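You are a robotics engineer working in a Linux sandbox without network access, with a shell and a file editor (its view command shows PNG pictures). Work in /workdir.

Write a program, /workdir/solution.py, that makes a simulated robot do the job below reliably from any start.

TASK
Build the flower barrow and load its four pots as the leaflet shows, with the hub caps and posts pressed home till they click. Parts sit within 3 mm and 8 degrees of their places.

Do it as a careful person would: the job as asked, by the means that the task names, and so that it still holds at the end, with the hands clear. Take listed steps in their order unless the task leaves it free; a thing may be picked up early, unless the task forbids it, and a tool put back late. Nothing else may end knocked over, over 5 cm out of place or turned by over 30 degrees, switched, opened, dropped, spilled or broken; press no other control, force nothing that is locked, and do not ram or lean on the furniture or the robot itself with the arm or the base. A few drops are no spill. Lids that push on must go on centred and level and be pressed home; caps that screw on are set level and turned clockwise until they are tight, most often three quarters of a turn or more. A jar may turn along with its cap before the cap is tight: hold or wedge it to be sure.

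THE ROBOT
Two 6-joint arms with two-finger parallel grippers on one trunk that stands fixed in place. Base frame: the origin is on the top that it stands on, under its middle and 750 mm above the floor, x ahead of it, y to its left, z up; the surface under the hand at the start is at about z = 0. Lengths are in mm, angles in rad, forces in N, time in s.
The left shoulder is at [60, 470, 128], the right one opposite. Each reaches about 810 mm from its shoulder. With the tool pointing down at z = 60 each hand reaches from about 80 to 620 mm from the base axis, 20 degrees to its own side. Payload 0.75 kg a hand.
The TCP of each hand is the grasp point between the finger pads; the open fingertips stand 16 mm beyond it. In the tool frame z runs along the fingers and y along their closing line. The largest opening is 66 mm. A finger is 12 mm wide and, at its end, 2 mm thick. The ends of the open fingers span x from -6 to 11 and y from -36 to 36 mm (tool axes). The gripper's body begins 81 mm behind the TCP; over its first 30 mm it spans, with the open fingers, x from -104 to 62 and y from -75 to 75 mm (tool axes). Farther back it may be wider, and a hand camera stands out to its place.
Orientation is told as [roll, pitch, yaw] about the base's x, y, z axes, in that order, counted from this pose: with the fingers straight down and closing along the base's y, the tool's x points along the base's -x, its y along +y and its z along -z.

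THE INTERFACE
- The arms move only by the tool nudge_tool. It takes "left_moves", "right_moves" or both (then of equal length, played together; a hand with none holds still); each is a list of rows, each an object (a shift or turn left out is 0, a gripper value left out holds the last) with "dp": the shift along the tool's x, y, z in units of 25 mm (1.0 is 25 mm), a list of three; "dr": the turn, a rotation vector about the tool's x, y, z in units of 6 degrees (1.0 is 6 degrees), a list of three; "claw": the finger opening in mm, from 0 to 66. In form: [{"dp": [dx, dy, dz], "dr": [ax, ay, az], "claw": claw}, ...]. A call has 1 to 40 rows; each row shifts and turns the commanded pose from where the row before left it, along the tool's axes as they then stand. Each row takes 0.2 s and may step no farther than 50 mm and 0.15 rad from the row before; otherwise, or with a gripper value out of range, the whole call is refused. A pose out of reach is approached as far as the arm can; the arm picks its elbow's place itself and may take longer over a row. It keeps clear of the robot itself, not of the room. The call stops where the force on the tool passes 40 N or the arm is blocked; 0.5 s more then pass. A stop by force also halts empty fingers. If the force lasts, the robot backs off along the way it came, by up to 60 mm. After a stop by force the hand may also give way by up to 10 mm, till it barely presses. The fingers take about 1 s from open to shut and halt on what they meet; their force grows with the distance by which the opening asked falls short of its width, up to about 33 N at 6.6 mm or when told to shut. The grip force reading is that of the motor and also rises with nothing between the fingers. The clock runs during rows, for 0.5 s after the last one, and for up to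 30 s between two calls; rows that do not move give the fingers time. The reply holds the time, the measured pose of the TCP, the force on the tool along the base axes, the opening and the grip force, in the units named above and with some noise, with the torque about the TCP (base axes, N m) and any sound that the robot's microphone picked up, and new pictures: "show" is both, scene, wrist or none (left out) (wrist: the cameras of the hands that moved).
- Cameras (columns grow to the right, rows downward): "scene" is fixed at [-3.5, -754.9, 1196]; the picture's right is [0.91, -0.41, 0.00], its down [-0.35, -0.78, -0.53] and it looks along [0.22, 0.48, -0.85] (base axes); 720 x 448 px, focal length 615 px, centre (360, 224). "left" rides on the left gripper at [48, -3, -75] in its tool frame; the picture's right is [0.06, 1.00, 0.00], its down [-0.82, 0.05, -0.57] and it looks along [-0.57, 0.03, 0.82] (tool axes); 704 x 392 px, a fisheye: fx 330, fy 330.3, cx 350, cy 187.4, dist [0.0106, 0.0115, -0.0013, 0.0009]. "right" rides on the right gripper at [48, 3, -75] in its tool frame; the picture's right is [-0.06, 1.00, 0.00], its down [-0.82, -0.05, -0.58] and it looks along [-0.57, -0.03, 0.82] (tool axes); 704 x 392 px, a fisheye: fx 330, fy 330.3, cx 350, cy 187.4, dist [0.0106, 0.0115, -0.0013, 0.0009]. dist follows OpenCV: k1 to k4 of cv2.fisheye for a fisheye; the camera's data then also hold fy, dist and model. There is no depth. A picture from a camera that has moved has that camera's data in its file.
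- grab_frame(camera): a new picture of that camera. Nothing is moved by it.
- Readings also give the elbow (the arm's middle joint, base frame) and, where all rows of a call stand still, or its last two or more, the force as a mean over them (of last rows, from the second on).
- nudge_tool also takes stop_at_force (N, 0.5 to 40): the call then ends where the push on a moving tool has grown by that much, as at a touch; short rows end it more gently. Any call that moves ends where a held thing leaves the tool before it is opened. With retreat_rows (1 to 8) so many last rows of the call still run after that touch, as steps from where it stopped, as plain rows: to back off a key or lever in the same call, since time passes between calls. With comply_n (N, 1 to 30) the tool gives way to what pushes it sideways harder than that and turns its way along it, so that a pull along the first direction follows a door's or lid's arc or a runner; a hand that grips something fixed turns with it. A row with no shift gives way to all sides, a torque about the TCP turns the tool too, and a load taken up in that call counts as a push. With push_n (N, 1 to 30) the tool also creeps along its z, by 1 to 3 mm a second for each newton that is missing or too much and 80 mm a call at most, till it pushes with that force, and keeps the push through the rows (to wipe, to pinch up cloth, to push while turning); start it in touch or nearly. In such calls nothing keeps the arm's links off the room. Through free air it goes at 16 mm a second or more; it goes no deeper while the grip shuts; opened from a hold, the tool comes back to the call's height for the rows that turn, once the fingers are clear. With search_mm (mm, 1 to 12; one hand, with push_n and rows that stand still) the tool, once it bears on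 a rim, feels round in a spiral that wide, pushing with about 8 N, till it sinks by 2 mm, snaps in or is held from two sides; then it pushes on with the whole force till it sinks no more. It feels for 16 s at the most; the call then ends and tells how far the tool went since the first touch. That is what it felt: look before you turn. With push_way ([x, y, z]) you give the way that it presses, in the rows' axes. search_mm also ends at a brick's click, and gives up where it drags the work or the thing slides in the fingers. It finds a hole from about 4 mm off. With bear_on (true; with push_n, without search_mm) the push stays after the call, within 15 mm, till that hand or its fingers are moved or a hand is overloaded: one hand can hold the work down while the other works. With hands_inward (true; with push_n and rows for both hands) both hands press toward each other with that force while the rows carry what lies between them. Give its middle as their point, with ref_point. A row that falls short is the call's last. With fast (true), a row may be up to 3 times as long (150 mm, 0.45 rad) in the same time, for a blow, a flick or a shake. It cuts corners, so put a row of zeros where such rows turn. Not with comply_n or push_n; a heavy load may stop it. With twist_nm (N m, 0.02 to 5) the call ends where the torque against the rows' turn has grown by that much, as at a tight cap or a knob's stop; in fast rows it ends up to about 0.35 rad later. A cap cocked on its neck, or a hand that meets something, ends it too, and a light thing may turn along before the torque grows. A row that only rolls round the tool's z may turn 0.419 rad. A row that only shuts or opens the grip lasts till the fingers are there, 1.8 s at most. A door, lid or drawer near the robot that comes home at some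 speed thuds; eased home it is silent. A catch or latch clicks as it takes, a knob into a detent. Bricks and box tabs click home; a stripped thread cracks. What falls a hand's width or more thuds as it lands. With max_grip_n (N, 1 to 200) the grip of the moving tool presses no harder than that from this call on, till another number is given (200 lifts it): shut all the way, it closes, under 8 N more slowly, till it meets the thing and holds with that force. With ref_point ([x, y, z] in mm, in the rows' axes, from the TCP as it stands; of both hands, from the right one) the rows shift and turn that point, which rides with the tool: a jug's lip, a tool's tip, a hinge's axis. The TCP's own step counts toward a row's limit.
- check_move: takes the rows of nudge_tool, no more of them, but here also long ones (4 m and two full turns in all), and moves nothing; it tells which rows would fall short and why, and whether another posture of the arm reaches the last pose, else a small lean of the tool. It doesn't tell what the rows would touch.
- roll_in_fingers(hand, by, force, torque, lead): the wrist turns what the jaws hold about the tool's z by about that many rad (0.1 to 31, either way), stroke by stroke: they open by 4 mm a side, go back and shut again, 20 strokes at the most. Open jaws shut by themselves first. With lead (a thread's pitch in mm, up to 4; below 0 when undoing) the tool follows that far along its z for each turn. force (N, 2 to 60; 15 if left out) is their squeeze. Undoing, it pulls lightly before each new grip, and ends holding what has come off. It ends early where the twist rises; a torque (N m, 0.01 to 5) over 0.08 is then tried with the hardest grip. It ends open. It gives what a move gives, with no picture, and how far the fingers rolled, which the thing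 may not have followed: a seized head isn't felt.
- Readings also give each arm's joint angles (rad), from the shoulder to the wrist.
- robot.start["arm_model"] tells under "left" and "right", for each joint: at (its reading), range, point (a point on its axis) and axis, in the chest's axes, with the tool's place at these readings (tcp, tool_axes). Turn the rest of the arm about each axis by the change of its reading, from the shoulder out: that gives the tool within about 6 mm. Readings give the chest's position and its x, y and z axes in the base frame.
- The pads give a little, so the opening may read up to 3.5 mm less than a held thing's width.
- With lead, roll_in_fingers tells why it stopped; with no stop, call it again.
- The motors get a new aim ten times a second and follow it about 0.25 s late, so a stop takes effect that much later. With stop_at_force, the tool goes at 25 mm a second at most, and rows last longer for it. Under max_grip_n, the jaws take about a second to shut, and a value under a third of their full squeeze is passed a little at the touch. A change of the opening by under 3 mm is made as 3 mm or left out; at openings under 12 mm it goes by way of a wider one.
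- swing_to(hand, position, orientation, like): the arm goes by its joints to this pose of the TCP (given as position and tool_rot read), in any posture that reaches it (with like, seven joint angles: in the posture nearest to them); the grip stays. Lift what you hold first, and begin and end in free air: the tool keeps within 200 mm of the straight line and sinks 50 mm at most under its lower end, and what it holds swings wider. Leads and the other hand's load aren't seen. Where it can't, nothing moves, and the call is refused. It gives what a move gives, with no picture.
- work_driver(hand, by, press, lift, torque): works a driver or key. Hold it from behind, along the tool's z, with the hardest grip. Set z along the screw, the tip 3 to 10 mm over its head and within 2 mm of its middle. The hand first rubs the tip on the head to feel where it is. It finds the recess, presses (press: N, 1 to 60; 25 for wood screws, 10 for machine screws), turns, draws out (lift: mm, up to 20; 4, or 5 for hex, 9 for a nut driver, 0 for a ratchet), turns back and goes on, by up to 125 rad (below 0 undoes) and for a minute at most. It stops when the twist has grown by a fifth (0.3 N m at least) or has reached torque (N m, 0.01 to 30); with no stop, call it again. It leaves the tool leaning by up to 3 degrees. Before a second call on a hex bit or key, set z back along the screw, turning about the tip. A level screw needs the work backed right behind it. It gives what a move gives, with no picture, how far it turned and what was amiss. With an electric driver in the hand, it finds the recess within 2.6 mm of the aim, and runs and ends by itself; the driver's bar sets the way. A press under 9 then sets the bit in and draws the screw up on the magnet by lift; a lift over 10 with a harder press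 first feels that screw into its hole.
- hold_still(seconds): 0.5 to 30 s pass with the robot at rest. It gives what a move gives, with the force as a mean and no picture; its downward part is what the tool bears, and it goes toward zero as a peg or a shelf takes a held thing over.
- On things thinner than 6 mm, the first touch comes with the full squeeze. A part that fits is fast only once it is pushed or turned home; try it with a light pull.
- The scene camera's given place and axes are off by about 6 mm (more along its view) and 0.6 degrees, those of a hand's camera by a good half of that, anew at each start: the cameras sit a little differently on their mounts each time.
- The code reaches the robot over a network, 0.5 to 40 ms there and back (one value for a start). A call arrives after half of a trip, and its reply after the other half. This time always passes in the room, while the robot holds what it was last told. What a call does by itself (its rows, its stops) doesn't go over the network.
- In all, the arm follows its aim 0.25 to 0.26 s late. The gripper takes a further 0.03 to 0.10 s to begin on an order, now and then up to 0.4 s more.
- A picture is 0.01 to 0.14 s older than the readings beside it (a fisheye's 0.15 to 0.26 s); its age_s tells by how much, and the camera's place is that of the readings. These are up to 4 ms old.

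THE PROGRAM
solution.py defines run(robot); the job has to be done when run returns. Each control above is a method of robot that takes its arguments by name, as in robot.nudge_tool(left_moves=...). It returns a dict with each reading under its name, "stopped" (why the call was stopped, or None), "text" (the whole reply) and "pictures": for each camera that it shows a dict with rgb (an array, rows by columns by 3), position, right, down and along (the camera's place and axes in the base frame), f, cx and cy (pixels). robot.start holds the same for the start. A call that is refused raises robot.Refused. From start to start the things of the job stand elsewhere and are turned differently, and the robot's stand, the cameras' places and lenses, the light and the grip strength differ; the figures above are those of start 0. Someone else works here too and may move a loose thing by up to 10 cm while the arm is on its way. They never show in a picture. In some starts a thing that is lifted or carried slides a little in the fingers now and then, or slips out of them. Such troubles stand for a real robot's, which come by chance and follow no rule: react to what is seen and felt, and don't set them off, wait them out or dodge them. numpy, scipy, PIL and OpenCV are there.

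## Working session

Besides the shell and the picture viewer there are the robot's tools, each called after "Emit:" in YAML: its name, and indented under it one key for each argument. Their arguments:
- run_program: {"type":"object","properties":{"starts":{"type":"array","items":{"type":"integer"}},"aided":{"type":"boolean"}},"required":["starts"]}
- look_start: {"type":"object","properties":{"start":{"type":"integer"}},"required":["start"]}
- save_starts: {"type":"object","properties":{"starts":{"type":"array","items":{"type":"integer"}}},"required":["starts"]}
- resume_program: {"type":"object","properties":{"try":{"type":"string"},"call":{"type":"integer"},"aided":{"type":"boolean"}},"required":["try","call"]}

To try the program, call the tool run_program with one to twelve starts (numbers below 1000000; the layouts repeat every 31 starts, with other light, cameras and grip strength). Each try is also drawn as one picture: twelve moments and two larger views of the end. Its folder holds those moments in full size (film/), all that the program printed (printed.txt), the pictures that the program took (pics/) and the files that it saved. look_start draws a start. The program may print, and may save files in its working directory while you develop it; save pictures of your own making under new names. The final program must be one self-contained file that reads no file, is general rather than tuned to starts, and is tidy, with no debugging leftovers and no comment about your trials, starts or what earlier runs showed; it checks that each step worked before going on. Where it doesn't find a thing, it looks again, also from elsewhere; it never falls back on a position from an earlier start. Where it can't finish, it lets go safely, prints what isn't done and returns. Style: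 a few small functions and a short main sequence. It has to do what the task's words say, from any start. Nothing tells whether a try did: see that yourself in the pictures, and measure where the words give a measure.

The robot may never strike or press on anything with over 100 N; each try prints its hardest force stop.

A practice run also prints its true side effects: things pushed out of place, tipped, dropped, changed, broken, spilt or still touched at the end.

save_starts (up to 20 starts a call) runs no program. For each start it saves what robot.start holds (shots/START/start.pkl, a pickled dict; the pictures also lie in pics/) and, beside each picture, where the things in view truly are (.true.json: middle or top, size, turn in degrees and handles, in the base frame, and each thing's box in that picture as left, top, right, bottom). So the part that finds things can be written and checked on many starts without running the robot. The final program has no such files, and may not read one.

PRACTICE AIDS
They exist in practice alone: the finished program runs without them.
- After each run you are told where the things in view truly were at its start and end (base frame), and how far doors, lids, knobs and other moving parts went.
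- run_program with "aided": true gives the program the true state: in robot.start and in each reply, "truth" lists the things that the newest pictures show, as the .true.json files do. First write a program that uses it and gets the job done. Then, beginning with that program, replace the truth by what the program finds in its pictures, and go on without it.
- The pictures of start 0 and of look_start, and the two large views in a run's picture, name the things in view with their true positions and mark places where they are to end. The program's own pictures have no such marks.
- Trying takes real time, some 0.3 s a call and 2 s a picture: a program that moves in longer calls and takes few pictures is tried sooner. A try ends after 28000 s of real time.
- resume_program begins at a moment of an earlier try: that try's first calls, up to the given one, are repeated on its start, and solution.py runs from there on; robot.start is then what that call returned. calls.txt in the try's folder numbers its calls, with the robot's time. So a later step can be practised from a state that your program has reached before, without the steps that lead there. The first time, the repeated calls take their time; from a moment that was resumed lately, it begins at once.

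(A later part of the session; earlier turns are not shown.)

```bash
cd /workdir; cat src/h_plans.py src/i_main.py
```

```text
# ---------------------------------------------------------------- planning

class Job:
    """A part and its seat on a base, the force to feel for that with, and where and how hard to hold the deck down."""

    def __init__(self, name, seat, base="body", touch=7, steady_at=(), weight=14):
        self.name, self.seat, self.base, self.touch, self.steady_at, self.weight = name, seat, base, touch, steady_at, weight
        self.on_body = seat if base == "body" else AWNING_SEAT @ seat


def on_axle(side, out):
    return shift(-55, side * out, 30) @ spin("x", -90 * side)


AWNING_SEAT = shift(z=147)
OVER_AXLE = ((-50, 0), (-50, 22), (-50, -22), (0, 0))
HANDLE_END = ((108, 0), (104, 26), (104, -26))
JOBS = [Job("wheel 1", on_axle(1, 56.3), touch=6, steady_at=OVER_AXLE, weight=18),
        Job("wheel 2", on_axle(-1, 56.3), touch=6, steady_at=OVER_AXLE, weight=18),
        Job("cap 1", on_axle(1, 60.5), touch=6.5, steady_at=OVER_AXLE, weight=25),
        Job("cap 2", on_axle(-1, 60.5), touch=6.5, steady_at=OVER_AXLE, weight=25),
        Job("white pot", shift(-75, 0, 45)), Job("blue pot", shift(-25, 0, 45)),
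        Job("yellow pot", shift(25, 0, 45)), Job("purple pot", shift(75, 0, 45)),
        Job("rail 1", shift(0, -32, 54)), Job("rail 2", shift(0, 32, 54)),
        Job("post 1", shift(-108, 0, 54), steady_at=HANDLE_END), Job("post 2", shift(108, 0, 54)),
        Job("awning", AWNING_SEAT), Job("sign", shift(z=23), base="awning")]
NO_BALLS = np.zeros((0, 4))


class Way:
    """A way to handle a part: the arm and its hold, the part's spins where it is taken and put, and the other hand's hold."""

    def __init__(self, arm, hold, width, drawback):
        self.arm, self.hold, self.width, self.drawback = arm, hold, width, drawback
        self.taken = self.put = np.eye(4)
        self.steadying = self.filled = None

    def rate_take(self, room, kind, pose):
        poses = [(take_poses(pose @ s @ self.hold), s) for s in kind.spins]
        score, self.taken = max(((ease(self.arm, room, tools, self.width + kind.play), s) for tools, s in poses), key=first)
        return score

    def puts(self, room, kind, place):
        """Yields (ease, spin) for each way round that the part can be put in its place."""
        for s in kind.spins:
            score = ease(self.arm, room, put_poses(kind, place, s @ self.hold), self.width + 7)
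            if score >= 0:
                yield score, s

    def take(self, cell, part, lodged=False):
        """Takes the part, unless it is lodged out of where it is, and gives it the axes that it will have in its place."""
        part.local = part.local @ self.taken @ inverse(self.put)
        cell.park(self.arm.mate)
        if part.parent is not self.arm:
            take_hold(cell, self.arm, part, self.put @ self.hold, self.width)
            if not lodged:
                lift(self.arm)


def all_ways(cell, kind):
    return [Way(arm, *way) for arm, way in product(cell.arms, kind.grips)]


def takes(cell, part, without=()):
    """(ease, way) for each way to have a part in a hand."""
    if part.parent in cell.arms:
        return [(30, Way(part.parent, inverse(part.local), part.parent.width, 0))]
    room = Room(cell.standing([part, *without]))
    ways = [(way.rate_take(room, part.kind, part.pose), way) for way in all_ways(cell, part.kind) if not cell.load(way.arm)]
    return [way for way in ways if way[0] >= 0]


def clearance(one, other):
    """The gap between the larger balls of two arms."""
    one, other = one[one[:, 3] > 4], other[other[:, 3] > 4]
    return (cdist(one[:, :3], other[:, :3]) - one[:, 3:] - other[:, 3]).min() - 6


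class Site:
    """The body at a pose among other things."""

    def __init__(self, pose, things):
        self.pose, self.around, self.room = pose, Room(things), Room(things + [Thing("body", BODY, pose)])
        self.steadyings = cache(self.find_steadyings)

    def find_steadyings(self, arm, spots):
        """The ways, best first, to press on the deck at one of these spots: (ease, hold, balls that the arm fills)."""
        ways = []
        for (rank, (x, y)), tilt, s in product(enumerate(spots), (0, 20, -20, 38, -38), ROUND[::3]):
            hold = shift(x, y, 58.5 + abs(tilt) / 20) @ s @ grip((0, 0, 0), tilt)
            poses = [self.pose @ hold, backed_off(self.pose @ hold, 1.5)]
            score = ease(arm, self.around, poses, 0) * (1 - rank / 12 - abs(tilt) / 200)
            if score > 0:
                ways.append((score, hold, arm.filled(poses, 0)))
        return sorted(ways, key=first, reverse=True) if spots else [(99, None, None)]

    def rate_fitting(self, job, kind, way, enough=99):
        """How well a part can be fitted this way, with the other hand's help; notes the best spin and help in the way."""
        best, place = -1.0, self.pose @ job.on_body
        for score, s in way.puts(self.room, kind, place):
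            if score > best:
                tools = put_poses(kind, place, s @ way.hold)
                filled = way.arm.filled(tools, way.width + 7)
                filled = np.vstack([filled, move_balls(backed_off(tools[0], 3) @ inverse(tools[0]), filled[-len(filled) // 3:])])
            for its_score, hold, balls in self.steadyings(way.arm.mate, job.steady_at):
                joint_score = min(score, its_score)
                if joint_score <= best:
                    break
                joint_score = joint_score if hold is None else min(joint_score, 2 * clearance(filled, balls))
                if joint_score > max(0, best):
                    best, way.put, way.steadying, way.filled = joint_score, s, hold, filled
            if best > enough:
                break
        return best


def site_of(cell, job):
    """The body where it stands. The fingers fit between the pots, so these don't count for a rail."""
    part, body = cell[job.name], cell["body"]
    pots = [cell[name] for name in POTS if part.kind is RAIL and cell[name].parent is body]
    return Site(body.pose, [thing for thing in cell.standing([part] + pots) if thing is not body])


def plan_job(cell, job, lodged):
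    """The best way to take a part and fit it, or None."""
    part, site, ways = cell[job.name], site_of(cell, job), []
    for take, way in [(30, way) for way in all_ways(cell, part.kind)] if lodged else takes(cell, part):
        put = site.rate_fitting(job, part.kind, way)
        way.taken = way.put if lodged else way.taken
        if put >= 0:
            ways.append((min(take, put) + put / 4 - way.drawback, way))
    return max(ways, key=first, default=(0, None))[1]


def rate_site(site, jobs, takers):
    """How well the jobs can be done at a site, and the balls that the hands then fill."""
    scores, filled = [], []
    for job in jobs:
        kind, ways = takers[job.name]
        best = (-1.0, None)
        for way in ways:
            share = 1 - way.drawback / 80
            if best[0] < 22 * share:
                best = max(best, (site.rate_fitting(job, kind, way, 24) * share, way.filled), key=first)
        if best[0] < 4:
            return -99, None
        scores.append(best[0])
        filled.append(best[1])
    return min(scores) + np.mean(scores) / 2, np.vstack(filled)


def takers_of(cell, job, due):
    """The part's kind, and the ways to hold it in its turn; unless it is due, also those that need it moved first."""
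    part, gone = cell[job.name], [cell["body"]] + [cell[j.name] for j in JOBS[:JOBS.index(job)]]
    direct = [way for score, way in takes(cell, part, gone) if score > 3]
    moved = [Way(way.arm, way.hold, way.width, way.drawback + 30) for way in all_ways(cell, part.kind)]
    return part.kind, sorted(direct + moved * (part.parent is None and not due or not direct), key=lambda way: way.drawback)


def in_the_way(things, spot):
    barrow = Room([Thing("barrow", BARROW, spot)])
    return [t for t in things if t.parent is None and barrow.gap_to(t, t.pose) < (45 if t.kind is AWNING else 20)]


def make_room(cell, jobs):
    """Stands the body where these jobs can be done, after clearing that spot."""
    body = cell["body"]
    things, takers, rated = cell.standing([body]), {job.name: takers_of(cell, job, job is jobs[0]) for job in jobs}, []
    spots = [shift(x, y) @ spin("z", a) for x, y, a in product(range(170, 320, 20), range(-110, 71, 20), range(0, 360, 15))]
    spots.sort(key=lambda spot: norm((spot[:2, 3] - [230, 0]) * [1, 1.3]) + 90 * abs(spot[1, 0]))
    for spot in [level(body.pose)] + spots:
        blocking = in_the_way(things, spot)
        if all(t.kind.grips for t in blocking):
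            score, filled = rate_site(Site(spot, [t for t in things if t not in blocking]), jobs, takers)
            if score > 0:
                rated.append((score - 4 * len(blocking) + 2 * (apart(spot, level(body.pose)) < 0.01), spot, blocking, filled))
        if len(rated) == 16:
            break
    if not rated:
        raise Trouble("there is no room to work on the barrow")
    _, spot, blocking, filled = max(rated, key=first)
    for thing in sorted(blocking, key=lambda t: t.kind is AWNING):
        move(cell, thing, lambda: free_spots(cell, thing, spot, filled))
    if body.parent or apart(spot, level(body.pose)) > 0.01:
        move(cell, body, lambda: [spot])


def free_spots(cell, thing, barrow_at, filled=NO_BALLS, near=(280, -260)):
    """Yields poses, best first, in which a loose thing can lie clear of everything."""
    room = Room(cell.standing([thing]) + [Thing("barrow", BARROW, barrow_at)], filled)
    for rest in [rest for rest in thing.kind.rests if rest[2, 3] < 15]:
        turns = [0] if thing.kind.pegs.size == 3 and rest[2, 2] == 1 else range(0, 180, 30)
        spots = [shift(x, y) @ spin("z", a) @ rest for x, y, a in product(range(120, 500, 25), range(-440, 300, 25), turns)]
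        spots = [(room.gap_to(thing, spot), spot) for spot in spots]
        yield from (spot for gap, spot in sorted(spots, key=lambda way: apart(way[1], shift(*near)) / 12 - min(60, way[0])) if gap > 25)


def carry(cell, thing, spots):
    """Picks a thing up and stands it on the first of these spots that can be reached; tells whether there was one."""
    room, ways = Room(cell.standing([thing])), takes(cell, thing)
    for spot in islice(spots, 200 * bool(ways)):
        puts = [(min(take, put) - way.drawback, way, s) for take, way in ways for put, s in way.puts(room, thing.kind, spot) if put > 3]
        if puts:
            _, way, way.put = max(puts, key=first)
            way.take(cell, thing)
            set_down(cell, way.arm, thing, spot)
            return True
    return False


def empty_hands(cell, but=None):
    """Puts down whatever else the hands hold."""
    for arm in cell.arms:
        load = cell.load(arm)
        if load not in (None, but) and not carry(cell, load, free_spots(cell, load, cell["body"].pose)):
            shed(cell, arm)


def move(cell, thing, spots):
    """Carries a thing to one of the spots that a function gives, after emptying the hands if need be."""
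    if not carry(cell, thing, spots()):
        empty_hands(cell, thing)
        if not carry(cell, thing, spots()):
            raise Trouble(f"the {thing.name} can't be moved")


def meeting_poses(giver, given, taken):
    """The poses of a part, in the air between the arms, at which hands with these two holds can meet."""
    down, across = unit(given[:3, 2] + taken[:3, 2]), unit(given[:3, 2] - taken[:3, 2]) * giver.side
    axes = np.eye(4)
    axes[:3, :3] = [np.cross(across, -down), across, -down]
    spots = (shift(220, 0, 170), shift(220, 0, 270), shift(240, -150, 170)) if abs(given[:3, 2] @ taken[:3, 2]) < 0.6 else ()
    return [spot @ spin("z", a) @ axes for spot, a in product(spots, (0, 25, -25))]


def hand_over(cell, part, wanted):
    """Passes a part to the other hand, which takes it in one of the wanted ways; tells whether that could be done."""
    room, kind, meetings = Room(cell.standing([part])), part.kind, []
    for (take, give), way, s in product(takes(cell, part), wanted, kind.spins[::len(kind.spins) // 12 + 1]):
        given, taken = give.taken @ give.hold, s @ way.hold
        if way.arm is give.arm.mate and norm(apply(given, PINCH) - apply(taken, PINCH)) > 30:
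            for pose in meeting_poses(give.arm, given, taken):
                giving, taking = [pose @ given, backed_off(pose @ given, 1.3)], take_poses(pose @ taken)
                score = min(take, ease(give.arm, room, giving, OPEN), ease(way.arm, room, taking, OPEN))
                if score > 0:
                    score = min(score, 12 + 2 * clearance(give.arm.filled(giving, give.width), way.arm.filled(taking, way.width)))
                    meetings.append((score - way.drawback / 2, score, give, way, taken, pose))
    _, score, give, way, taken, pose = max(meetings, key=first, default=[0] * 6)
    if score > 0:
        give.put = give.taken
        give.take(cell, part)
        cell.travel(give.arm, pose @ inverse(part.local))
        sight_load(cell, give.arm.look(), part)
        take_hold(cell, way.arm, part, taken, way.width)
        withdraw(give.arm, give.width + 16)
    return score > 0


def make_way(cell, job):
    """Lays the part elsewhere, passes it to the other hand or moves the barrow, so that a job becomes possible."""
    part, site, body = cell[job.name], site_of(cell, job), cell["body"]
    wanted = [way for way in all_ways(cell, part.kind) if site.rate_fitting(job, part.kind, way, 15) > 2]
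    if wanted:
        room, near = Room(cell.standing([part])), (200, np.mean([way.arm.shoulder[1] for way in wanted]) / 3)
        spots = free_spots(cell, part, body.pose, near=near) if part.kind not in (RAIL, SIGN) else ()
        if carry(cell, part, (spot for spot in spots if any(way.rate_take(room, part.kind, spot) > 10 for way in wanted))):
            return
    if not hand_over(cell, part, wanted):
        make_room(cell, JOBS[JOBS.index(job):])


# ---------------------------------------------------------------- building

def do_job(cell, job):
    """Picks a part up, fits it while the other hand holds the barrow, and checks it."""
    fitting, part = Fitting(cell, job), cell[job.name]
    empty_hands(cell, part)
    cell.handled = part
    if fitting.lodged() and fitting.clicked and fitting.seated():
        return
    lodged = fitting.lodged()
    way = plan_job(cell, job, lodged) or make_way(cell, job) or plan_job(cell, job, lodged := fitting.lodged())
    if way is None:
        raise Trouble(f"there is no way to fit the {job.name}")
    arm, helper = way.arm, way.arm.mate
    way.take(cell, part, lodged)
    if job.steady_at:
        if not lodged and clearance(helper.filled([cell["body"].pose @ way.steadying], OPEN), arm.filled([arm.pose], OPEN)) < 70:
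            cell.park(arm)
        steady(cell, helper, way.steadying, job.weight)
    fitting.base.ground()
    fitting.fit(lodged)
    if job.steady_at:
        helper.relax()
        withdraw(helper, 0)
    if not (fitting.seated(arm) and fitting.clicked):
        raise Trouble(f"the {job.name} isn't home")
    if job.steady_at:
        cell.park_both()


def draw_back(cell):
    """Raises the hands and parks them; a part that has left the fingers counts as lost."""
    for arm in cell.arms:
        load = cell.load(arm)
        arm.relax()
        if load:
            arm.set_claw(0)
        if load and arm.width < 0.5:
            load.put(level(load.pose), None)
            load.lost = True
        higher = arm.backward(backed_off(arm.pose))
        higher = higher if comfort(higher) > -0.05 else raised(arm, arm.joints, arm.pose[2, 3] + 45)
        if higher is not None and arm.pose[2, 3] < 250:
            arm.shunned.append(arm.joints)
            arm.follow(between(arm, [arm.joints, higher]), free=False)
        if not cell.load(arm):
            arm.set_claw(OPEN)
    cell.park_both()


def recover(cell):
    """After a trouble: draws the hands back, and finds the body and whatever else may have moved."""
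    draw_back(cell)
    for arm in cell.arms:
        if cell.load(arm) and sight_load(cell, arm.look(), cell.load(arm)).quality < 0.4:
            shed(cell, arm)
            cell.park(arm)
    doubtful = [cell["body"], cell.handled, cell.handled.root]
    survey(cell, [t for t in cell.standing() if t in doubtful or t.lost and t.pose[2, 3] > -500])


def persist(cell, step):
    """Does a step; after a trouble it recovers and tries again."""
    for attempt in range(7):
        try:
            if attempt:
                recover(cell)
            return step()
        except Trouble:
            if attempt == 6:
                raise


def get_ready(cell):
    """Calibrates the cameras and the joints, and finds everything on the table."""
    for arm in cell.arms:
        cell.park(arm)
        calibrate_mount(arm)
    survey(cell, [cell["body"]])
    persist(cell, lambda: calibrate_joints(cell))
    persist(cell, lambda: survey(cell, [cell[name] for name in ON_TABLE], 5))
    cell.things.remove(cell["unseen"])
    cell.ready = True


def match_caps(cell):
    """Names the caps so that each lies toward the side of the barrow that it is for."""
    one, two = cell["cap 1"], cell["cap 2"]
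    if (one.pose - two.pose)[:3, 3] @ cell["body"].pose[:3, 1] < 0:
        one.name, two.name = two.name, one.name


def build(cell):
    get_ready(cell)
    persist(cell, lambda: make_room(cell, JOBS))
    match_caps(cell)
    for job in JOBS:
        persist(cell, lambda: do_job(cell, job))
        cell.done.append(job)
        del cell.clicks[Fitting(cell, job).clicks:]
        for arm in cell.arms:
            arm.shunned.clear()


def run(robot):
    cell = Cell(robot)
    try:
        build(cell)
    except Trouble as trouble:
        print(f"Gave up, as {trouble}. Not done: {', '.join(job.name for job in JOBS if job not in cell.done)}.")
    for step in draw_back, empty_hands, draw_back:
        with suppress(Trouble):
            step(cell)
```

```bash
cd /workdir; cat src/fa_seeing.py src/c_vision.py
```

```text
# ---------------------------------------------------------------- looking

ROUGH = (12, 12, 2, 1, 1, 6)
LOOSE = (6, 6, 1.5, 0.6, 0.6, 4)
NUDGED = (2, 2, 0.7, 0.3, 0.3, 1)
SEATED = (2, 2, 2, 3, 3, 3)
HELD = (1.5, 0.4, 1.5, 1.5, 4, 1)
WITNESSED = (0.1, 0.4, 0.1, 1.5, 0.1, 1)


def calibrate_mount(arm):
    """Finds where the camera truly sits, from the open fingers in its picture."""
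    view = arm.look()
    fit = Fit(view, fingers_shape(arm.width), arm.pose, (6, 6, 6, 0.2, 0.2, 0.2), Shape(), (30, 22, 16, 12, 8, 5, 3, 2, 2))
    arm.mount = inverse(fit.pose) @ view.pose


def vantage(target, distance, course, tilt, side):
    """The tool's pose from which the camera has a target in the free part of its picture."""
    facing = shift(*target) @ spin("z", course) @ spin("y", -tilt) @ spin("x", side)
    return facing @ DOWN @ shift(0.34 * distance - 48, 0, 75 - 0.94 * distance)


def viewpoints(cell, arm, targets, distances, tilts, clearance=35):
    """Random tool poses, within reach and clear of everything, that look at these targets."""
    room, hand = cell.room(arm), cell.laden_hand(arm)
    for target in targets:
        tool = vantage(target, *cell.dice.uniform(*zip(distances, (-180, 180), tilts, (-18, 18))))
        joints = arm.backward(tool)
        if comfort(joints) > 0.12 and foot_gap(tool) > 20 and room.gap(arm.balls(joints, hand)) > clearance:
            yield tool


def imagined(arm, tool, scenery):
    """The camera as it would be with the tool at this pose, and all that would block its sight."""
    lens = copy(arm.view)
    lens.pose = tool @ arm.mount
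    return lens, copy(scenery).include(fingers_shape(arm.width), tool)


def look_at(cell, thing, arms, distances=(150, 280), merit=lambda tool: 1):
    """Takes a picture from where an empty hand sees the most of a thing."""
    middle, ways = apply(thing.pose, thing.kind.balls[:, :3].mean(0)), []
    for arm in arms:
        scenery = cell.scenery([thing]).include(arm.mate.hand_shape(arm.mate.joints))
        for tool in islice(viewpoints(cell, arm, [middle] * 400, distances, (-55, 35), 25), 25):
            lens, cover = imagined(arm, tool, scenery)
            shown = len(Edges(lens, thing.kind.shape, thing.pose, cover).points)
            ways.append((shown * merit(tool) / (1 + norm(arm.backward(tool) - arm.joints) / 10), arm, tool))
    if not ways:
        raise Trouble(f"no hand can get a look at the {thing.name}")
    _, arm, tool = max(ways, key=first)
    cell.travel(arm, tool)
    return arm.look()


def best_fit(view, shape, guess, spread, cover, starts, axes):
    """Fits a shape near the guess and, while that isn't clearly right, from these ever wider groups of starts."""
    def fit(start, reaches):
        return Fit(view, shape, start, spread, cover, reaches, axes)

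    def merit(result):
        return result.quality ** 2 * result.count

    best = max(fit(guess, (3, 2)), fit(guess, (8, 5, 3, 2)), key=merit)
    for enough, group in zip((0.7, 0.55), starts):
        if best.quality < enough and not best.hidden:
            wide = fit(max((fit(guess @ axes @ start @ inverse(axes), (12, 8, 5, 3)) for start in group), key=merit).pose, (3, 2))
            best = wide if merit(wide) > 1.3 * merit(best) else best
    return best


def search(cell, view, thing, spread, doubt=0):
    """The best fit of a thing that may be this far from where it is expected; the spread is in level axes."""
    pace = 0.05 * apart(view.pose, thing.pose)
    steps = np.arange(-(doubt // pace), doubt // pace + 1) * pace
    starts = [[shift(x, y) @ spin("z", a) for x, y, a in product(steps, steps, turns)] for turns in ((0,), (-6, 6)) if doubt]
    axes = inverse(thing.pose) @ shift(*thing.pose[:3, 3])
    return best_fit(view, thing.kind.shape, thing.pose, spread, cell.cover(view, [thing]), starts, axes)


def sight(cell, view, thing, spread, doubt=0, alone=False):
    """Corrects where a thing stands, along with what carries it unless alone; gives the fit."""
    fit = search(cell, view, thing, spread, doubt)
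    if fit.good:
        moved = thing if alone else thing.root
        moved.put(fit.pose @ inverse(thing.pose) @ moved.pose, moved.parent)
    return fit


def sight_load(cell, view, part, spread=HELD, slides=(4, 9)):
    """Corrects how a part lies in the fingers, where it may have slid and turned; gives the fit."""
    starts = [[shift(x, 0, z) @ spin("y", a) for x, z, a in product((-far, 0, far), (-far, 0, far), np.arange(-1, 1.1, 4 / far) * far * 3)]
              for far in slides]
    fit = best_fit(view, part.kind.shape, part.pose, spread, cell.cover(view, [part]), starts, inverse(part.local) @ shift(*PINCH))
    if fit.good:
        part.put(fit.pose, part.parent)
    return fit


def solve_offsets(cell, sightings):
    """Finds the joint offsets, and the body's place, that best explain how the body was seen; gives the misfit."""
    body = cell["body"]

    def place(x):
        return shift(x[12], x[13]) @ body.pose @ turn("z", x[14] / 100)

    def misfit(x):
        offsets, back = dict(zip(cell.arms, x[:12].reshape(2, 6) / 100)), inverse(place(x))
        errors = [untwist(back @ arm.forward(raw + offsets[arm]) @ arm.mount @ seen) * [1.4, 1.4, 1.4, 130, 200, 250]
                  for arm, raw, seen in sightings]
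        return np.concatenate(errors + [x[:12] / np.tile([2.5, 1.2, 1.2, 4, 3, 4], 2)])

    best = least_squares(misfit, np.concatenate([arm.offsets * 100 for arm in cell.arms] + [np.zeros(3)]), loss="soft_l1")
    cell.left.offsets, cell.right.offsets = best.x[:12].reshape(2, 6) / 100
    body.local = place(best.x)
    return abs(best.fun).max()


def calibrate_joints(cell):
    """Each hand looks at the body from several sides; the readings are corrected till the views agree."""
    body, sightings, misfit = cell["body"], [], 99
    body.ground()
    for arm in cell.arms:
        tools = viewpoints(cell, arm, [apply(body.pose, (0, 0, 50))] * 600, (235, 320), (-35, 35), 25)
        choice, visited, seen = list(map(arm.backward, tools)), [arm.joints], 0
        while seen < 6 and len(visited) < min(seen + 6, len(choice)):
            visited.append(max(choice, key=lambda q: norm((q - visited) * [1, 1, 1, 1.5, 1, 0.5]).min()))
            cell.travel(arm, arm.forward(visited[-1]))
            view = arm.look()
            fit = search(cell, view, body, (30, 30, 12, 3, 3, 5), 30 if seen < 2 else 15)
            if fit.quality > 0.6 and fit.count > 100:
                sightings.append((arm, arm.raw, inverse(view.pose) @ fit.pose))
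                misfit, seen = solve_offsets(cell, sightings), seen + 1
        cell.park(arm)
        if seen < 4 or misfit > 12:
            raise Trouble(f"the {arm.name} hand's views of the body don't agree")


# ---------------------------------------------------------------- pictures

HUES = {WOOD: (0, 0, 0.045), WHITE: (-0.07, 0.12, 0.05), GREY: (-0.15, 0.3, 0.06), TAN: (0.14, -0.2, 0.07),
        GREEN: (-0.52, 0, 0.14), MOSS: (-0.38, -0.45, 0.12), PINK: (0.65, 0.33, 0.18), BLUE: (-0.41, 0.54, 0.13),
        PURPLE: (0.2, 0.6, 0.14), YELLOW: (0.16, -0.85, 0.17)}


def sigmoid(x):
    return 1 / (1 + np.exp(-np.clip(x, -30, 30)))


def sample(image, pixels):
    pixels = pixels.astype(np.float32)
    return cv2.remap(image, pixels[..., 0], pixels[..., 1], cv2.INTER_LINEAR, borderMode=cv2.BORDER_REPLICATE)


def tints_of(rgb):
    """How much (0 to 255) each pixel is of each colour; the table's own hue tells the cast of the light."""
    r, g, b = cv2.split(cv2.GaussianBlur(rgb, (0, 0), 0.7))
    red, blue, odds = np.log((r + 6) / (g + 6)), np.log((b + 6) / (g + 6)), {}
    dark, bright, glare = sigmoid((68 - np.maximum(np.maximum(r, g), b)) / 7), sigmoid((r - 248) / 2), sigmoid((g - 248) / 2)
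    lit, cast = np.column_stack([hue[dark + bright < 0.1][::7] for hue in (red, blue)]), np.array([0.16, -0.27])
    for width in (0.06, 0.04, 0.03):
        weights = np.exp(-0.5 * (norm(lit - cast) / width) ** 2)
        cast = (weights @ lit + 30 * cast) / (weights.sum() + 30)
    red, blue = red - float(cast[0]), blue - float(cast[1])
    for colour, (its_red, its_blue, width) in HUES.items():
        far = (np.minimum(np.maximum(red, its_red), red + 0.35 * bright) - its_red) ** 2 + (blue - its_blue) ** 2
        odds[colour] = np.exp(-np.minimum(far / (2 * width ** 2), 30)) * (1 - (glare if colour in (WOOD, WHITE, TAN, PINK) else bright))
        odds[colour] += glare * (colour in (WOOD, WHITE))
    total = sum(odds.values()) + 1e-3
    tints = {colour: odds[colour] / total * (1 - dark * (colour < GREEN)) for colour in odds}
    pale = tints[WOOD] + tints[WHITE]
    tints |= {DARK: dark, PALE: pale, PRINT: tints[WHITE], INK: 1 - pale}
    return {colour: cv2.convertScaleAbs(tint, alpha=255) for colour, tint in tints.items()}


class View:
    """A hand camera's picture, taken from a pose, with the shape of the hands that block its sight."""

    def __init__(self, picture, pose, hands):
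        self.rgb, self.pose, self.hands = picture["rgb"].astype(np.float32), pose, hands
        self.focal = np.array([picture["f"], picture["fy"]])
        self.centre, self.lens = np.array([picture["cx"], picture["cy"]]), picture["dist"]
        self.tints = tints_of(self.rgb)

    def bend(self, angle):
        square, (k1, k2, k3, k4) = angle * angle, self.lens
        return angle * (1 + square * (k1 + square * (k2 + square * (k3 + square * k4))))

    def project(self, points):
        seen = apply(inverse(self.pose), points)
        radius = norm(seen[..., :2])[..., None] + 1e-9
        return seen[..., :2] / radius * self.bend(np.arctan2(radius, seen[..., 2:])) * self.focal + self.centre

    def rays(self, pixels):
        flat = (pixels - self.centre) / self.focal
        angle = radius = norm(flat)[..., None] + 1e-9
        for _ in range(4):
            angle = angle * radius / self.bend(angle)
        return np.concatenate([flat / radius * np.sin(angle), np.cos(angle)], -1) @ self.pose[:3, :3].T

    def shows(self, pixels, margin=4):
        inside = (pixels > margin) & (pixels < np.array(self.rgb.shape[1::-1]) - margin)
        return inside.all(-1) & (norm(pixels - self.centre) < 339 - margin)


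class Edges:
    """The edge points of a shape that a view should show, and the colours on either side of them."""

    def __init__(self, view, shape, pose, cover):
        self.view, eye = view, apply(inverse(pose), view.pose[:3, 3])
        points, tangents = shape.outline(eye)
        pixels, depth = view.project(apply(pose, points)), norm(points - eye)
        along = view.project(apply(pose, points + tangents / 2)) - pixels
        keep = np.flatnonzero(view.shows(pixels) & (norm(along) * depth / view.focal[0] > 0.12))
        rays = unit(points[keep] - eye)
        keep = keep[(shape.cast(eye, rays, -0.25)[0] > depth[keep] - 0.5)
                    & (cover.cast(view.pose[:3, 3], rays @ pose[:3, :3].T, 0.8)[0] > depth[keep] - 1.5)]
        patches = np.c_[pixels[keep] // 3, (np.arctan2(*along[keep].T) + 0.5) % pi // 0.8]
        keep = keep[np.unique(patches, axis=0, return_index=True)[1]]
        self.points, self.along = points[keep], unit(along[keep])
        self.across = self.along[:, ::-1] * [1, -1]
        beside = [shape.cast(eye, view.rays(pixels[keep] + k * self.across) @ pose[:3, :3])[1] for k in (-1.8, 1.8, -3.8, 3.8)]
        self.sides = np.where(np.equal(beside[:2], beside[2:]), beside[:2], PLAIN)

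    def pixels(self, pose):
        return self.view.project(apply(pose, self.points))

    def match(self, pose, reach):
        """Where the picture has an edge within reach of each point, and how well that suits."""
        steps, pixels = np.arange(-reach - 3, reach + 4.0), self.pixels(pose)
        lines = pixels[:, None] + steps[:, None] * self.across[:, None]
        profile = sum(sample(self.view.rgb, lines + k * self.along[:, None]) for k in (-1.2, 0, 1.2)) / 3
        rise = norm(profile[:, 2:] - profile[:, :-2])
        inner, light = rise[:, 2:-2], (profile[:, 2:-4] + profile[:, 4:-2]).mean(2) / 2
        score = np.tanh(inner / (light + 25) / 0.3) * ((inner >= rise[:, 1:-3]) & (inner > rise[:, 3:-1]) & (inner > 5))
        for colour in set(self.sides.flat) - set(range(GREEN)):
            tint, sides = sample(self.view.tints[colour], lines) / 255, (np.s_[:-6], np.s_[6:])
            shaded = np.maximum(tint, sample(self.view.tints[DARK], lines) / 350) if colour == BLUE else tint
            for i in (0, 1):
                mine = self.sides[i] == colour
                score[mine] *= shaded[mine, sides[i]] * (1 - 0.85 * tint[mine, sides[1 - i]] * (self.sides[1 - i][mine, None] == 0))
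        best, rows = (score * np.exp(-0.5 * (steps[3:-3] / (0.6 * reach + 0.5)) ** 2)).argmax(1), np.arange(len(score))
        a, b, c = (rise[rows, best + k] for k in (1, 2, 3))
        offset = steps[best + 3] + np.clip((a - c) / 2 / np.minimum(a - 2 * b + c, -1e-3), -0.6, 0.6)
        return pixels + offset[:, None] * self.across, score[rows, best] * (score[rows, best] > 0.08)


class Fit:
    """A shape's pose, fitted to a view's edges from a guess with a given spread (mm and degrees, in these axes)."""

    def __init__(self, view, shape, guess, spread, cover, reaches, axes=np.eye(4)):
        guess, axes = rigid(guess), rigid(axes)
        self.pose, self.quality, self.count, self.good, self.hidden = guess, 0.0, 0, False, True
        prior = np.diag(1 / (np.array(spread) * ([1] * 3 + [pi / 180] * 3)) ** 2)

        def moved(six):
            return self.pose @ axes @ twist(six) @ inverse(axes)

        for stage, reach in enumerate(reaches):
            if stage % 2 == 0:
                edges = Edges(view, shape, self.pose, cover)
            if len(edges.points) < 8:
                return
            found, weights = edges.match(self.pose, reach)

            def misfit(pose):
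                return ((edges.pixels(pose) - found) * edges.across).sum(1)

            errors, sizes = misfit(self.pose), [0.05] * 3 + [5e-4] * 3
            slopes = np.column_stack([(misfit(moved(d)) - errors) / d.sum() for d in np.diag(sizes)])
            for narrowing in (2, 3.5, 5, 6.5):
                scale = max(0.5, reach / narrowing)
                trust = weights / (1 + (errors / scale) ** 2) ** 1.5
                trust /= max(0.6, scale) ** 2 * max(1, trust.sum() / 60)
                pull = slopes.T @ (trust * errors) + prior @ untwist(inverse(guess @ axes) @ self.pose @ axes)
                self.pose = moved(-np.linalg.solve(slopes.T @ (slopes * trust[:, None]) + prior, pull))
                errors = misfit(self.pose)
        matched = (abs(errors) < 1) & (weights > 0)
        self.quality, self.count = matched.mean(), matched.sum()
        self.good, self.hidden = self.quality >= 0.5 and self.count >= 14, len(matched) < 24
```

```bash
cd /workdir; cat src/a_geometry.py src/b_shapes.py
```

```text
"""Builds the flower barrow and loads its pots.

Every part has a model of its edges. A hand's camera fits these models to find
the parts, to see how one lies in the fingers and to check that it is seated.
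Lengths are in mm; poses are 4 x 4 matrices.
"""
from contextlib import suppress
from copy import copy
from functools import cache
from itertools import islice, product
from math import acos, atan2, cos, hypot, pi, radians, sin

import cv2
import numpy as np
from scipy.optimize import least_squares
from scipy.spatial import ConvexHull
from scipy.spatial.distance import cdist


class Trouble(Exception):
    """A step didn't work out, and may be tried again."""


class NoWay(Trouble):
    """An arm can't get past what is round it."""


def first(entry):
    return entry[0]


# ---------------------------------------------------------------- poses

def shift(x=0.0, y=0.0, z=0.0):
    return np.array([[1, 0, 0, x], [0, 1, 0, y], [0, 0, 1, z], [0, 0, 0, 1.0]])


def turn(axis, angle):
    pose, i, j = np.eye(4), *{"x": (1, 2), "y": (2, 0), "z": (0, 1)}[axis]
    pose[i, i] = pose[j, j] = cos(angle)
    pose[j, i], pose[i, j] = sin(angle), -sin(angle)
    return pose


def spin(axis, degrees):
    return turn(axis, radians(degrees))


def twist(six):
    """The pose of a shift and a rotation vector."""
    pose = shift(*six[:3])
    pose[:3, :3] = cv2.Rodrigues(np.array(six[3:], float))[0]
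    return pose


def untwist(pose):
    rot = pose[:3, :3]
    axis = np.array([rot[2, 1] - rot[1, 2], rot[0, 2] - rot[2, 0], rot[1, 0] - rot[0, 1]]) / 2
    angle = atan2(norm(axis), (rot.trace() - 1) / 2)
    vector = axis * angle / (norm(axis) + 1e-12) if angle < 3 else cv2.Rodrigues(rot)[0].ravel()
    return np.concatenate([pose[:3, 3], vector])


def inverse(pose):
    back = np.eye(4)
    back[:3, :3], back[:3, 3] = pose[:3, :3].T, -pose[:3, 3] @ pose[:3, :3]
    return back


def rigid(pose):
    """The pose without the distortion that rounding leaves in long products."""
    u, _, v = np.linalg.svd(pose[:3, :3])
    return np.block([[u @ v, pose[:3, 3:]], [0, 0, 0, 1]])


def apply(pose, points):
    return np.asarray(points, float) @ pose[:3, :3].T + pose[:3, 3]


def norm(vectors):
    return np.sqrt(np.einsum("...i,...i", vectors, vectors))


def unit(vectors):
    return vectors / (norm(vectors)[..., None] + 1e-12)


def apart(one, other):
    return norm(one[:3, 3] - other[:3, 3])


def heading(pose):
    return atan2(pose[1, 0], pose[0, 0])


def level(pose, height=0.0):
    """The pose as it would be, standing upright at this height."""
    return shift(pose[0, 3], pose[1, 3], height) @ turn("z", heading(pose))


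def circle(centre, axis, radius, count):
    u = unit(np.cross(axis, [1, 0, 0] if abs(axis[0]) < 0.9 else [0, 1, 0]))
    angles = np.arange(count)[:, None] * 2 * pi / count
    return centre + radius * (u * np.cos(angles) + np.cross(axis, u) * np.sin(angles))


# ---------------------------------------------------------------- shapes

PLAIN, WOOD, WHITE, GREY, TAN, PRINT, INK, PALE, GREEN, MOSS, PINK, BLUE, PURPLE, YELLOW, DARK = range(1, 16)
X, Y, Z = np.eye(3)
SIDES = (1, -1)


class Shape:
    """Convex solids and the edges to be seen on them."""

    def __init__(self, step=3.0):
        self.step, self.tubes, self.colours = step, [], np.zeros(0, int)
        self.points, self.tangents = np.zeros((0, 3)), np.zeros((0, 3))
        self.planes, self.balls = np.zeros((0, 26, 4)), np.zeros((0, 4))

    def edge(self, points, tangents):
        self.points = np.vstack([self.points, points])
        self.tangents = np.vstack([self.tangents, np.broadcast_to(tangents, points.shape)])

    def dots(self, a, b, step=None):
        a, b = np.array(a, float), np.array(b, float)
        count = max(1, int(norm(b - a) / (step or self.step) + 0.37))
        return a + np.outer((np.arange(count) + 0.5) / count, b - a), np.tile(unit(b - a), (count, 1))

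    def line(self, a, b, step=None):
        self.edge(*self.dots(a, b, step))

    def ring(self, centre, axis, radius):
        points = circle(centre, axis, radius, max(14, int(2 * pi * radius / self.step)))
        self.edge(points, unit(np.cross(axis, points - centre)))

    def solid(self, corners, colour=PLAIN):
        planes = np.unique(ConvexHull(corners).equations.round(3), axis=0)
        centre = np.mean(corners, axis=0)
        self.planes = np.concatenate([self.planes, np.resize(planes, (1, 26, 4))])
        self.balls = np.vstack([self.balls, [*centre, norm(corners - centre).max()]])
        self.colours = np.append(self.colours, colour)

    def prism(self, face, depth, colour=PLAIN, edges=True):
        face = np.array(face, float)
        self.solid(np.vstack([face, face + depth]), colour)
        for i in range(len(face) * edges):
            self.line(face[i - 1], face[i])
            self.line(face[i - 1] + depth, face[i] + depth)
            self.line(face[i], face[i] + depth)

    def box(self, xs, ys, zs, colour=PLAIN, edges=True):
        face = [(xs[i], ys[j], zs[0]) for i, j in ((0, 0), (1, 0), (1, 1), (0, 1))]
        self.prism(face, (zs[1] - zs[0]) * Z, colour, edges)

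    def tube(self, a, b, radii, colour=PLAIN, rims=(1, 1), sides=True):
        a, b, radii = np.array(a, float), np.array(b, float), np.resize(radii, 2)
        self.solid(np.vstack([circle(end, unit(b - a), r, 24) for end, r in zip((a, b), radii)]), colour)
        for end, radius, rim in zip((a, b), radii, rims):
            if rim:
                self.ring(end, unit(b - a), radius)
        self.tubes += [(a, b, *radii)] * sides

    def include(self, other, pose=np.eye(4)):
        """Adds the solids of another shape, without its edges."""
        self.planes = np.concatenate([self.planes, other.planes @ inverse(pose)])
        self.balls = np.vstack([self.balls, np.c_[apply(pose, other.balls[:, :3]), other.balls[:, 3]]])
        self.colours = np.append(self.colours, other.colours)
        return self

    def outline(self, eye):
        """All edge points with their tangents, with the flanks of the tubes as seen from the eye."""
        edges = [(self.points, self.tangents)]
        for a, b, ra, rb in self.tubes:
            axis = unit(b - a)
            out = eye - a - (eye - a) @ axis * axis
            c = np.clip((ra + (rb - ra) * (eye - a) @ axis / norm(b - a)) / (norm(out) + 1e-9), -1, 1)
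            for side in SIDES:
                flank = c * unit(out) + side * np.sqrt(1 - c * c) * np.cross(axis, unit(out))
                edges.append(self.dots(a + ra * flank, b + rb * flank, min(self.step, norm(b - a) / 9)))
        return np.vstack([e[0] for e in edges]), np.vstack([e[1] for e in edges])

    def cast(self, eye, rays, grow=0.0):
        """How far each ray goes till it meets a solid, and that solid's colour."""
        centres = self.balls[:, :3] - eye
        ray, solid = np.nonzero((rays @ centres.T) ** 2 > norm(centres) ** 2 - (self.balls[:, 3] + 2 * abs(grow)) ** 2)
        planes = self.planes.T.astype(np.float32)
        slope = sum(planes[k].take(solid, 1) * rays[ray, k].astype(np.float32) for k in range(3)) + 1e-9
        cuts = (grow - self.planes @ np.append(eye, 1)).T.astype(np.float32).take(solid, 1) / slope
        enter, leave = (cuts * (slope < 0)).max(0), np.where(slope > 0, cuts, np.inf).min(0)
        hits = np.flatnonzero(enter < leave)
        hits = hits[np.argsort(-enter[hits])]
        depth, colour = np.full(len(rays), np.inf), np.zeros(len(rays), int)
        depth[ray[hits]], colour[ray[hits]] = enter[hits], self.colours[solid[hits]]
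        return depth, colour


def body_shape():
    s = Shape(3)
    s.box((-120, 120), (-40, 40), (43, 54), GREEN)
    s.box((-64, -46), (-40, 40), (0, 43), GREEN)
    for k in SIDES:
        for x, y, radius in ((108, 0, 3.7), (65, 32, 2.8), (65, -32, 2.8), (25, 0, 15), (75, 0, 15)):
            s.ring((k * x, y, 53.8), Z, radius)
        s.tube((-55, 40 * k, 30), (-55, 52 * k, 30), 8, rims=(0, 1))
        s.tube((-55, 52 * k, 30), (-55, 68 * k, 30), 3, rims=(0, 1))
        s.tube((95, 30 * k, 0), (95, 30 * k, 43), 6, GREEN, rims=(1, 0))
        s.tube((120, 28 * k, 48.5), (162, 28 * k, 48.5), 3.7, rims=(0, 1))
    return s


def block_shape():
    s = Shape(4)
    s.box((-85, 85), (-100, 100), (0, 20), TAN)
    return s


def wheel_shape():
    s = Shape(2.5)
    s.tube(-4 * Z, 4 * Z, 29, PINK)
    for k, radius in product(SIDES, (25.9, 23.6, 3.7)):
        s.ring(4 * k * Z, Z, radius)
    return s


def cap_shape():
    s = Shape(1.5)
    s.tube(0 * Z, 11.8 * Z, 8.9, BLUE)
    s.tube(11.8 * Z, 16 * Z, (8.9, 5), BLUE, rims=(0, 1))
    return s


def pot_shape(clay, flowers):
    s = Shape(2.5)
    s.tube(0 * Z, 26 * Z, (12.2, 18.6), clay, rims=(1, 0))
    s.tube(26 * Z, 35.2 * Z, (21, 21.5), clay)
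    s.tube(35 * Z, 35.3 * Z, 19.6, MOSS, rims=(0, 1), sides=False)
    s.tube(36 * Z, 48 * Z, 16, rims=(0, 0), sides=False)
    s.tube(47 * Z, 48.5 * Z, 11, flowers, rims=(0, 0), sides=False)
    return s


def rail_shape():
    s = Shape(3)
    s.box((-85, 85), (-3, 3), (0, 5), WHITE)
    s.box((-85, 85), (-3, 3), (15.3, 18.4), WHITE)
    for x in (np.arange(14) - 6.5) * 12.46:
        corners = ((-4.1, 5), (4.1, 5), (4.1, 20.3), (0, 24.5), (-4.1, 20.3))
        s.prism([(x + dx, -2.5, z) for dx, z in corners], 5 * Y, WHITE)
    for k in SIDES:
        s.tube((65 * k, 0, -8), (65 * k, 0, 0), 2.2, rims=(1, 0))
    return s


def post_shape():
    s = Shape(2.5)
    s.tube(0 * Z, 105 * Z, 6, TAN)
    s.tube(105 * Z, 116 * Z, 2.4, rims=(0, 0))
    s.tube(-8 * Z, 0 * Z, 3, rims=(0, 0))
    return s


def awning_shape():
    s = Shape(3)
    s.box((-122, 122), (-12, 12), (12, 23), WHITE)
    for k in SIDES:
        slope = [(0, y * k, z) for y, z in ((12, 21.9), (29.5, 12.2), (29.5, 9.2), (12, 18.9))]
        s.prism(slope - 122 * X, 244 * X, WHITE)
        s.box((-122, 122), sorted((27.5 * k, 29.5 * k)), (0, 11.2), edges=False)
        s.line((-122, 29.5 * k, 0), (122, 29.5 * k, 0))
        s.ring((108 * k, 0, 23), Z, 2.6)
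        s.line((-10.3, 2.3 * k, 23), (10.3, 2.3 * k, 23), 1.5)
        s.line((10.3 * k, -2.3, 23), (10.3 * k, 2.3, 23), 1.5)
        for x in np.arange(-3, 4) * 32.55 - 8.15:
            s.prism(slope + x * X + 0.05 * Z, 16.3 * X, PINK, edges=False)
            s.line(slope[0] + x * X, slope[1] + x * X)
            s.line(slope[0] + (x + 16.3) * X, slope[1] + (x + 16.3) * X)
    return s


def sign_shape():
    s = Shape(2)
    s.box((-35, 35), (-2, 2), (0, 24), GREEN)
    s.box((-10, 10), (-2, 2), (-9, 0), GREEN)
    return s


def leaflet_shape():
    s = Shape(8)
    s.prism([(0, -210, 0), (135, -210, 265), (193, -210, 0)], 420 * Y, PRINT, edges=False)
    return s


def finger_section(depth, opening, side):
    """The corners of a finger's cross-section at this tool z."""
    back = (15.5 - depth) / 50.5
    xs = max(-1.4 - 18.4 * back, -24), min(8.4 + 10 * back, 24)
    ys = -0.1 + 5.1 * back, min(2 + 22 * back, 33)
    return [(x, side * (opening / 2 + y), depth) for x in xs for y in ys]


def fingers_shape(opening):
    s = Shape(2)
    for side in SIDES:
        tip, middle = finger_section(15.5, opening, side), finger_section(-35, opening, side)
        root = [(x, side * (opening / 2 + y), -70) for x in (-32, 34) for y in (7, 45)]
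        s.solid(np.array(tip + middle), DARK)
        s.solid(np.array(middle + root), DARK)
        s.line(tip[0], tip[2], 0.7)
        s.line(tip[0], middle[0])
        s.line(tip[3], middle[3])
    return s
```

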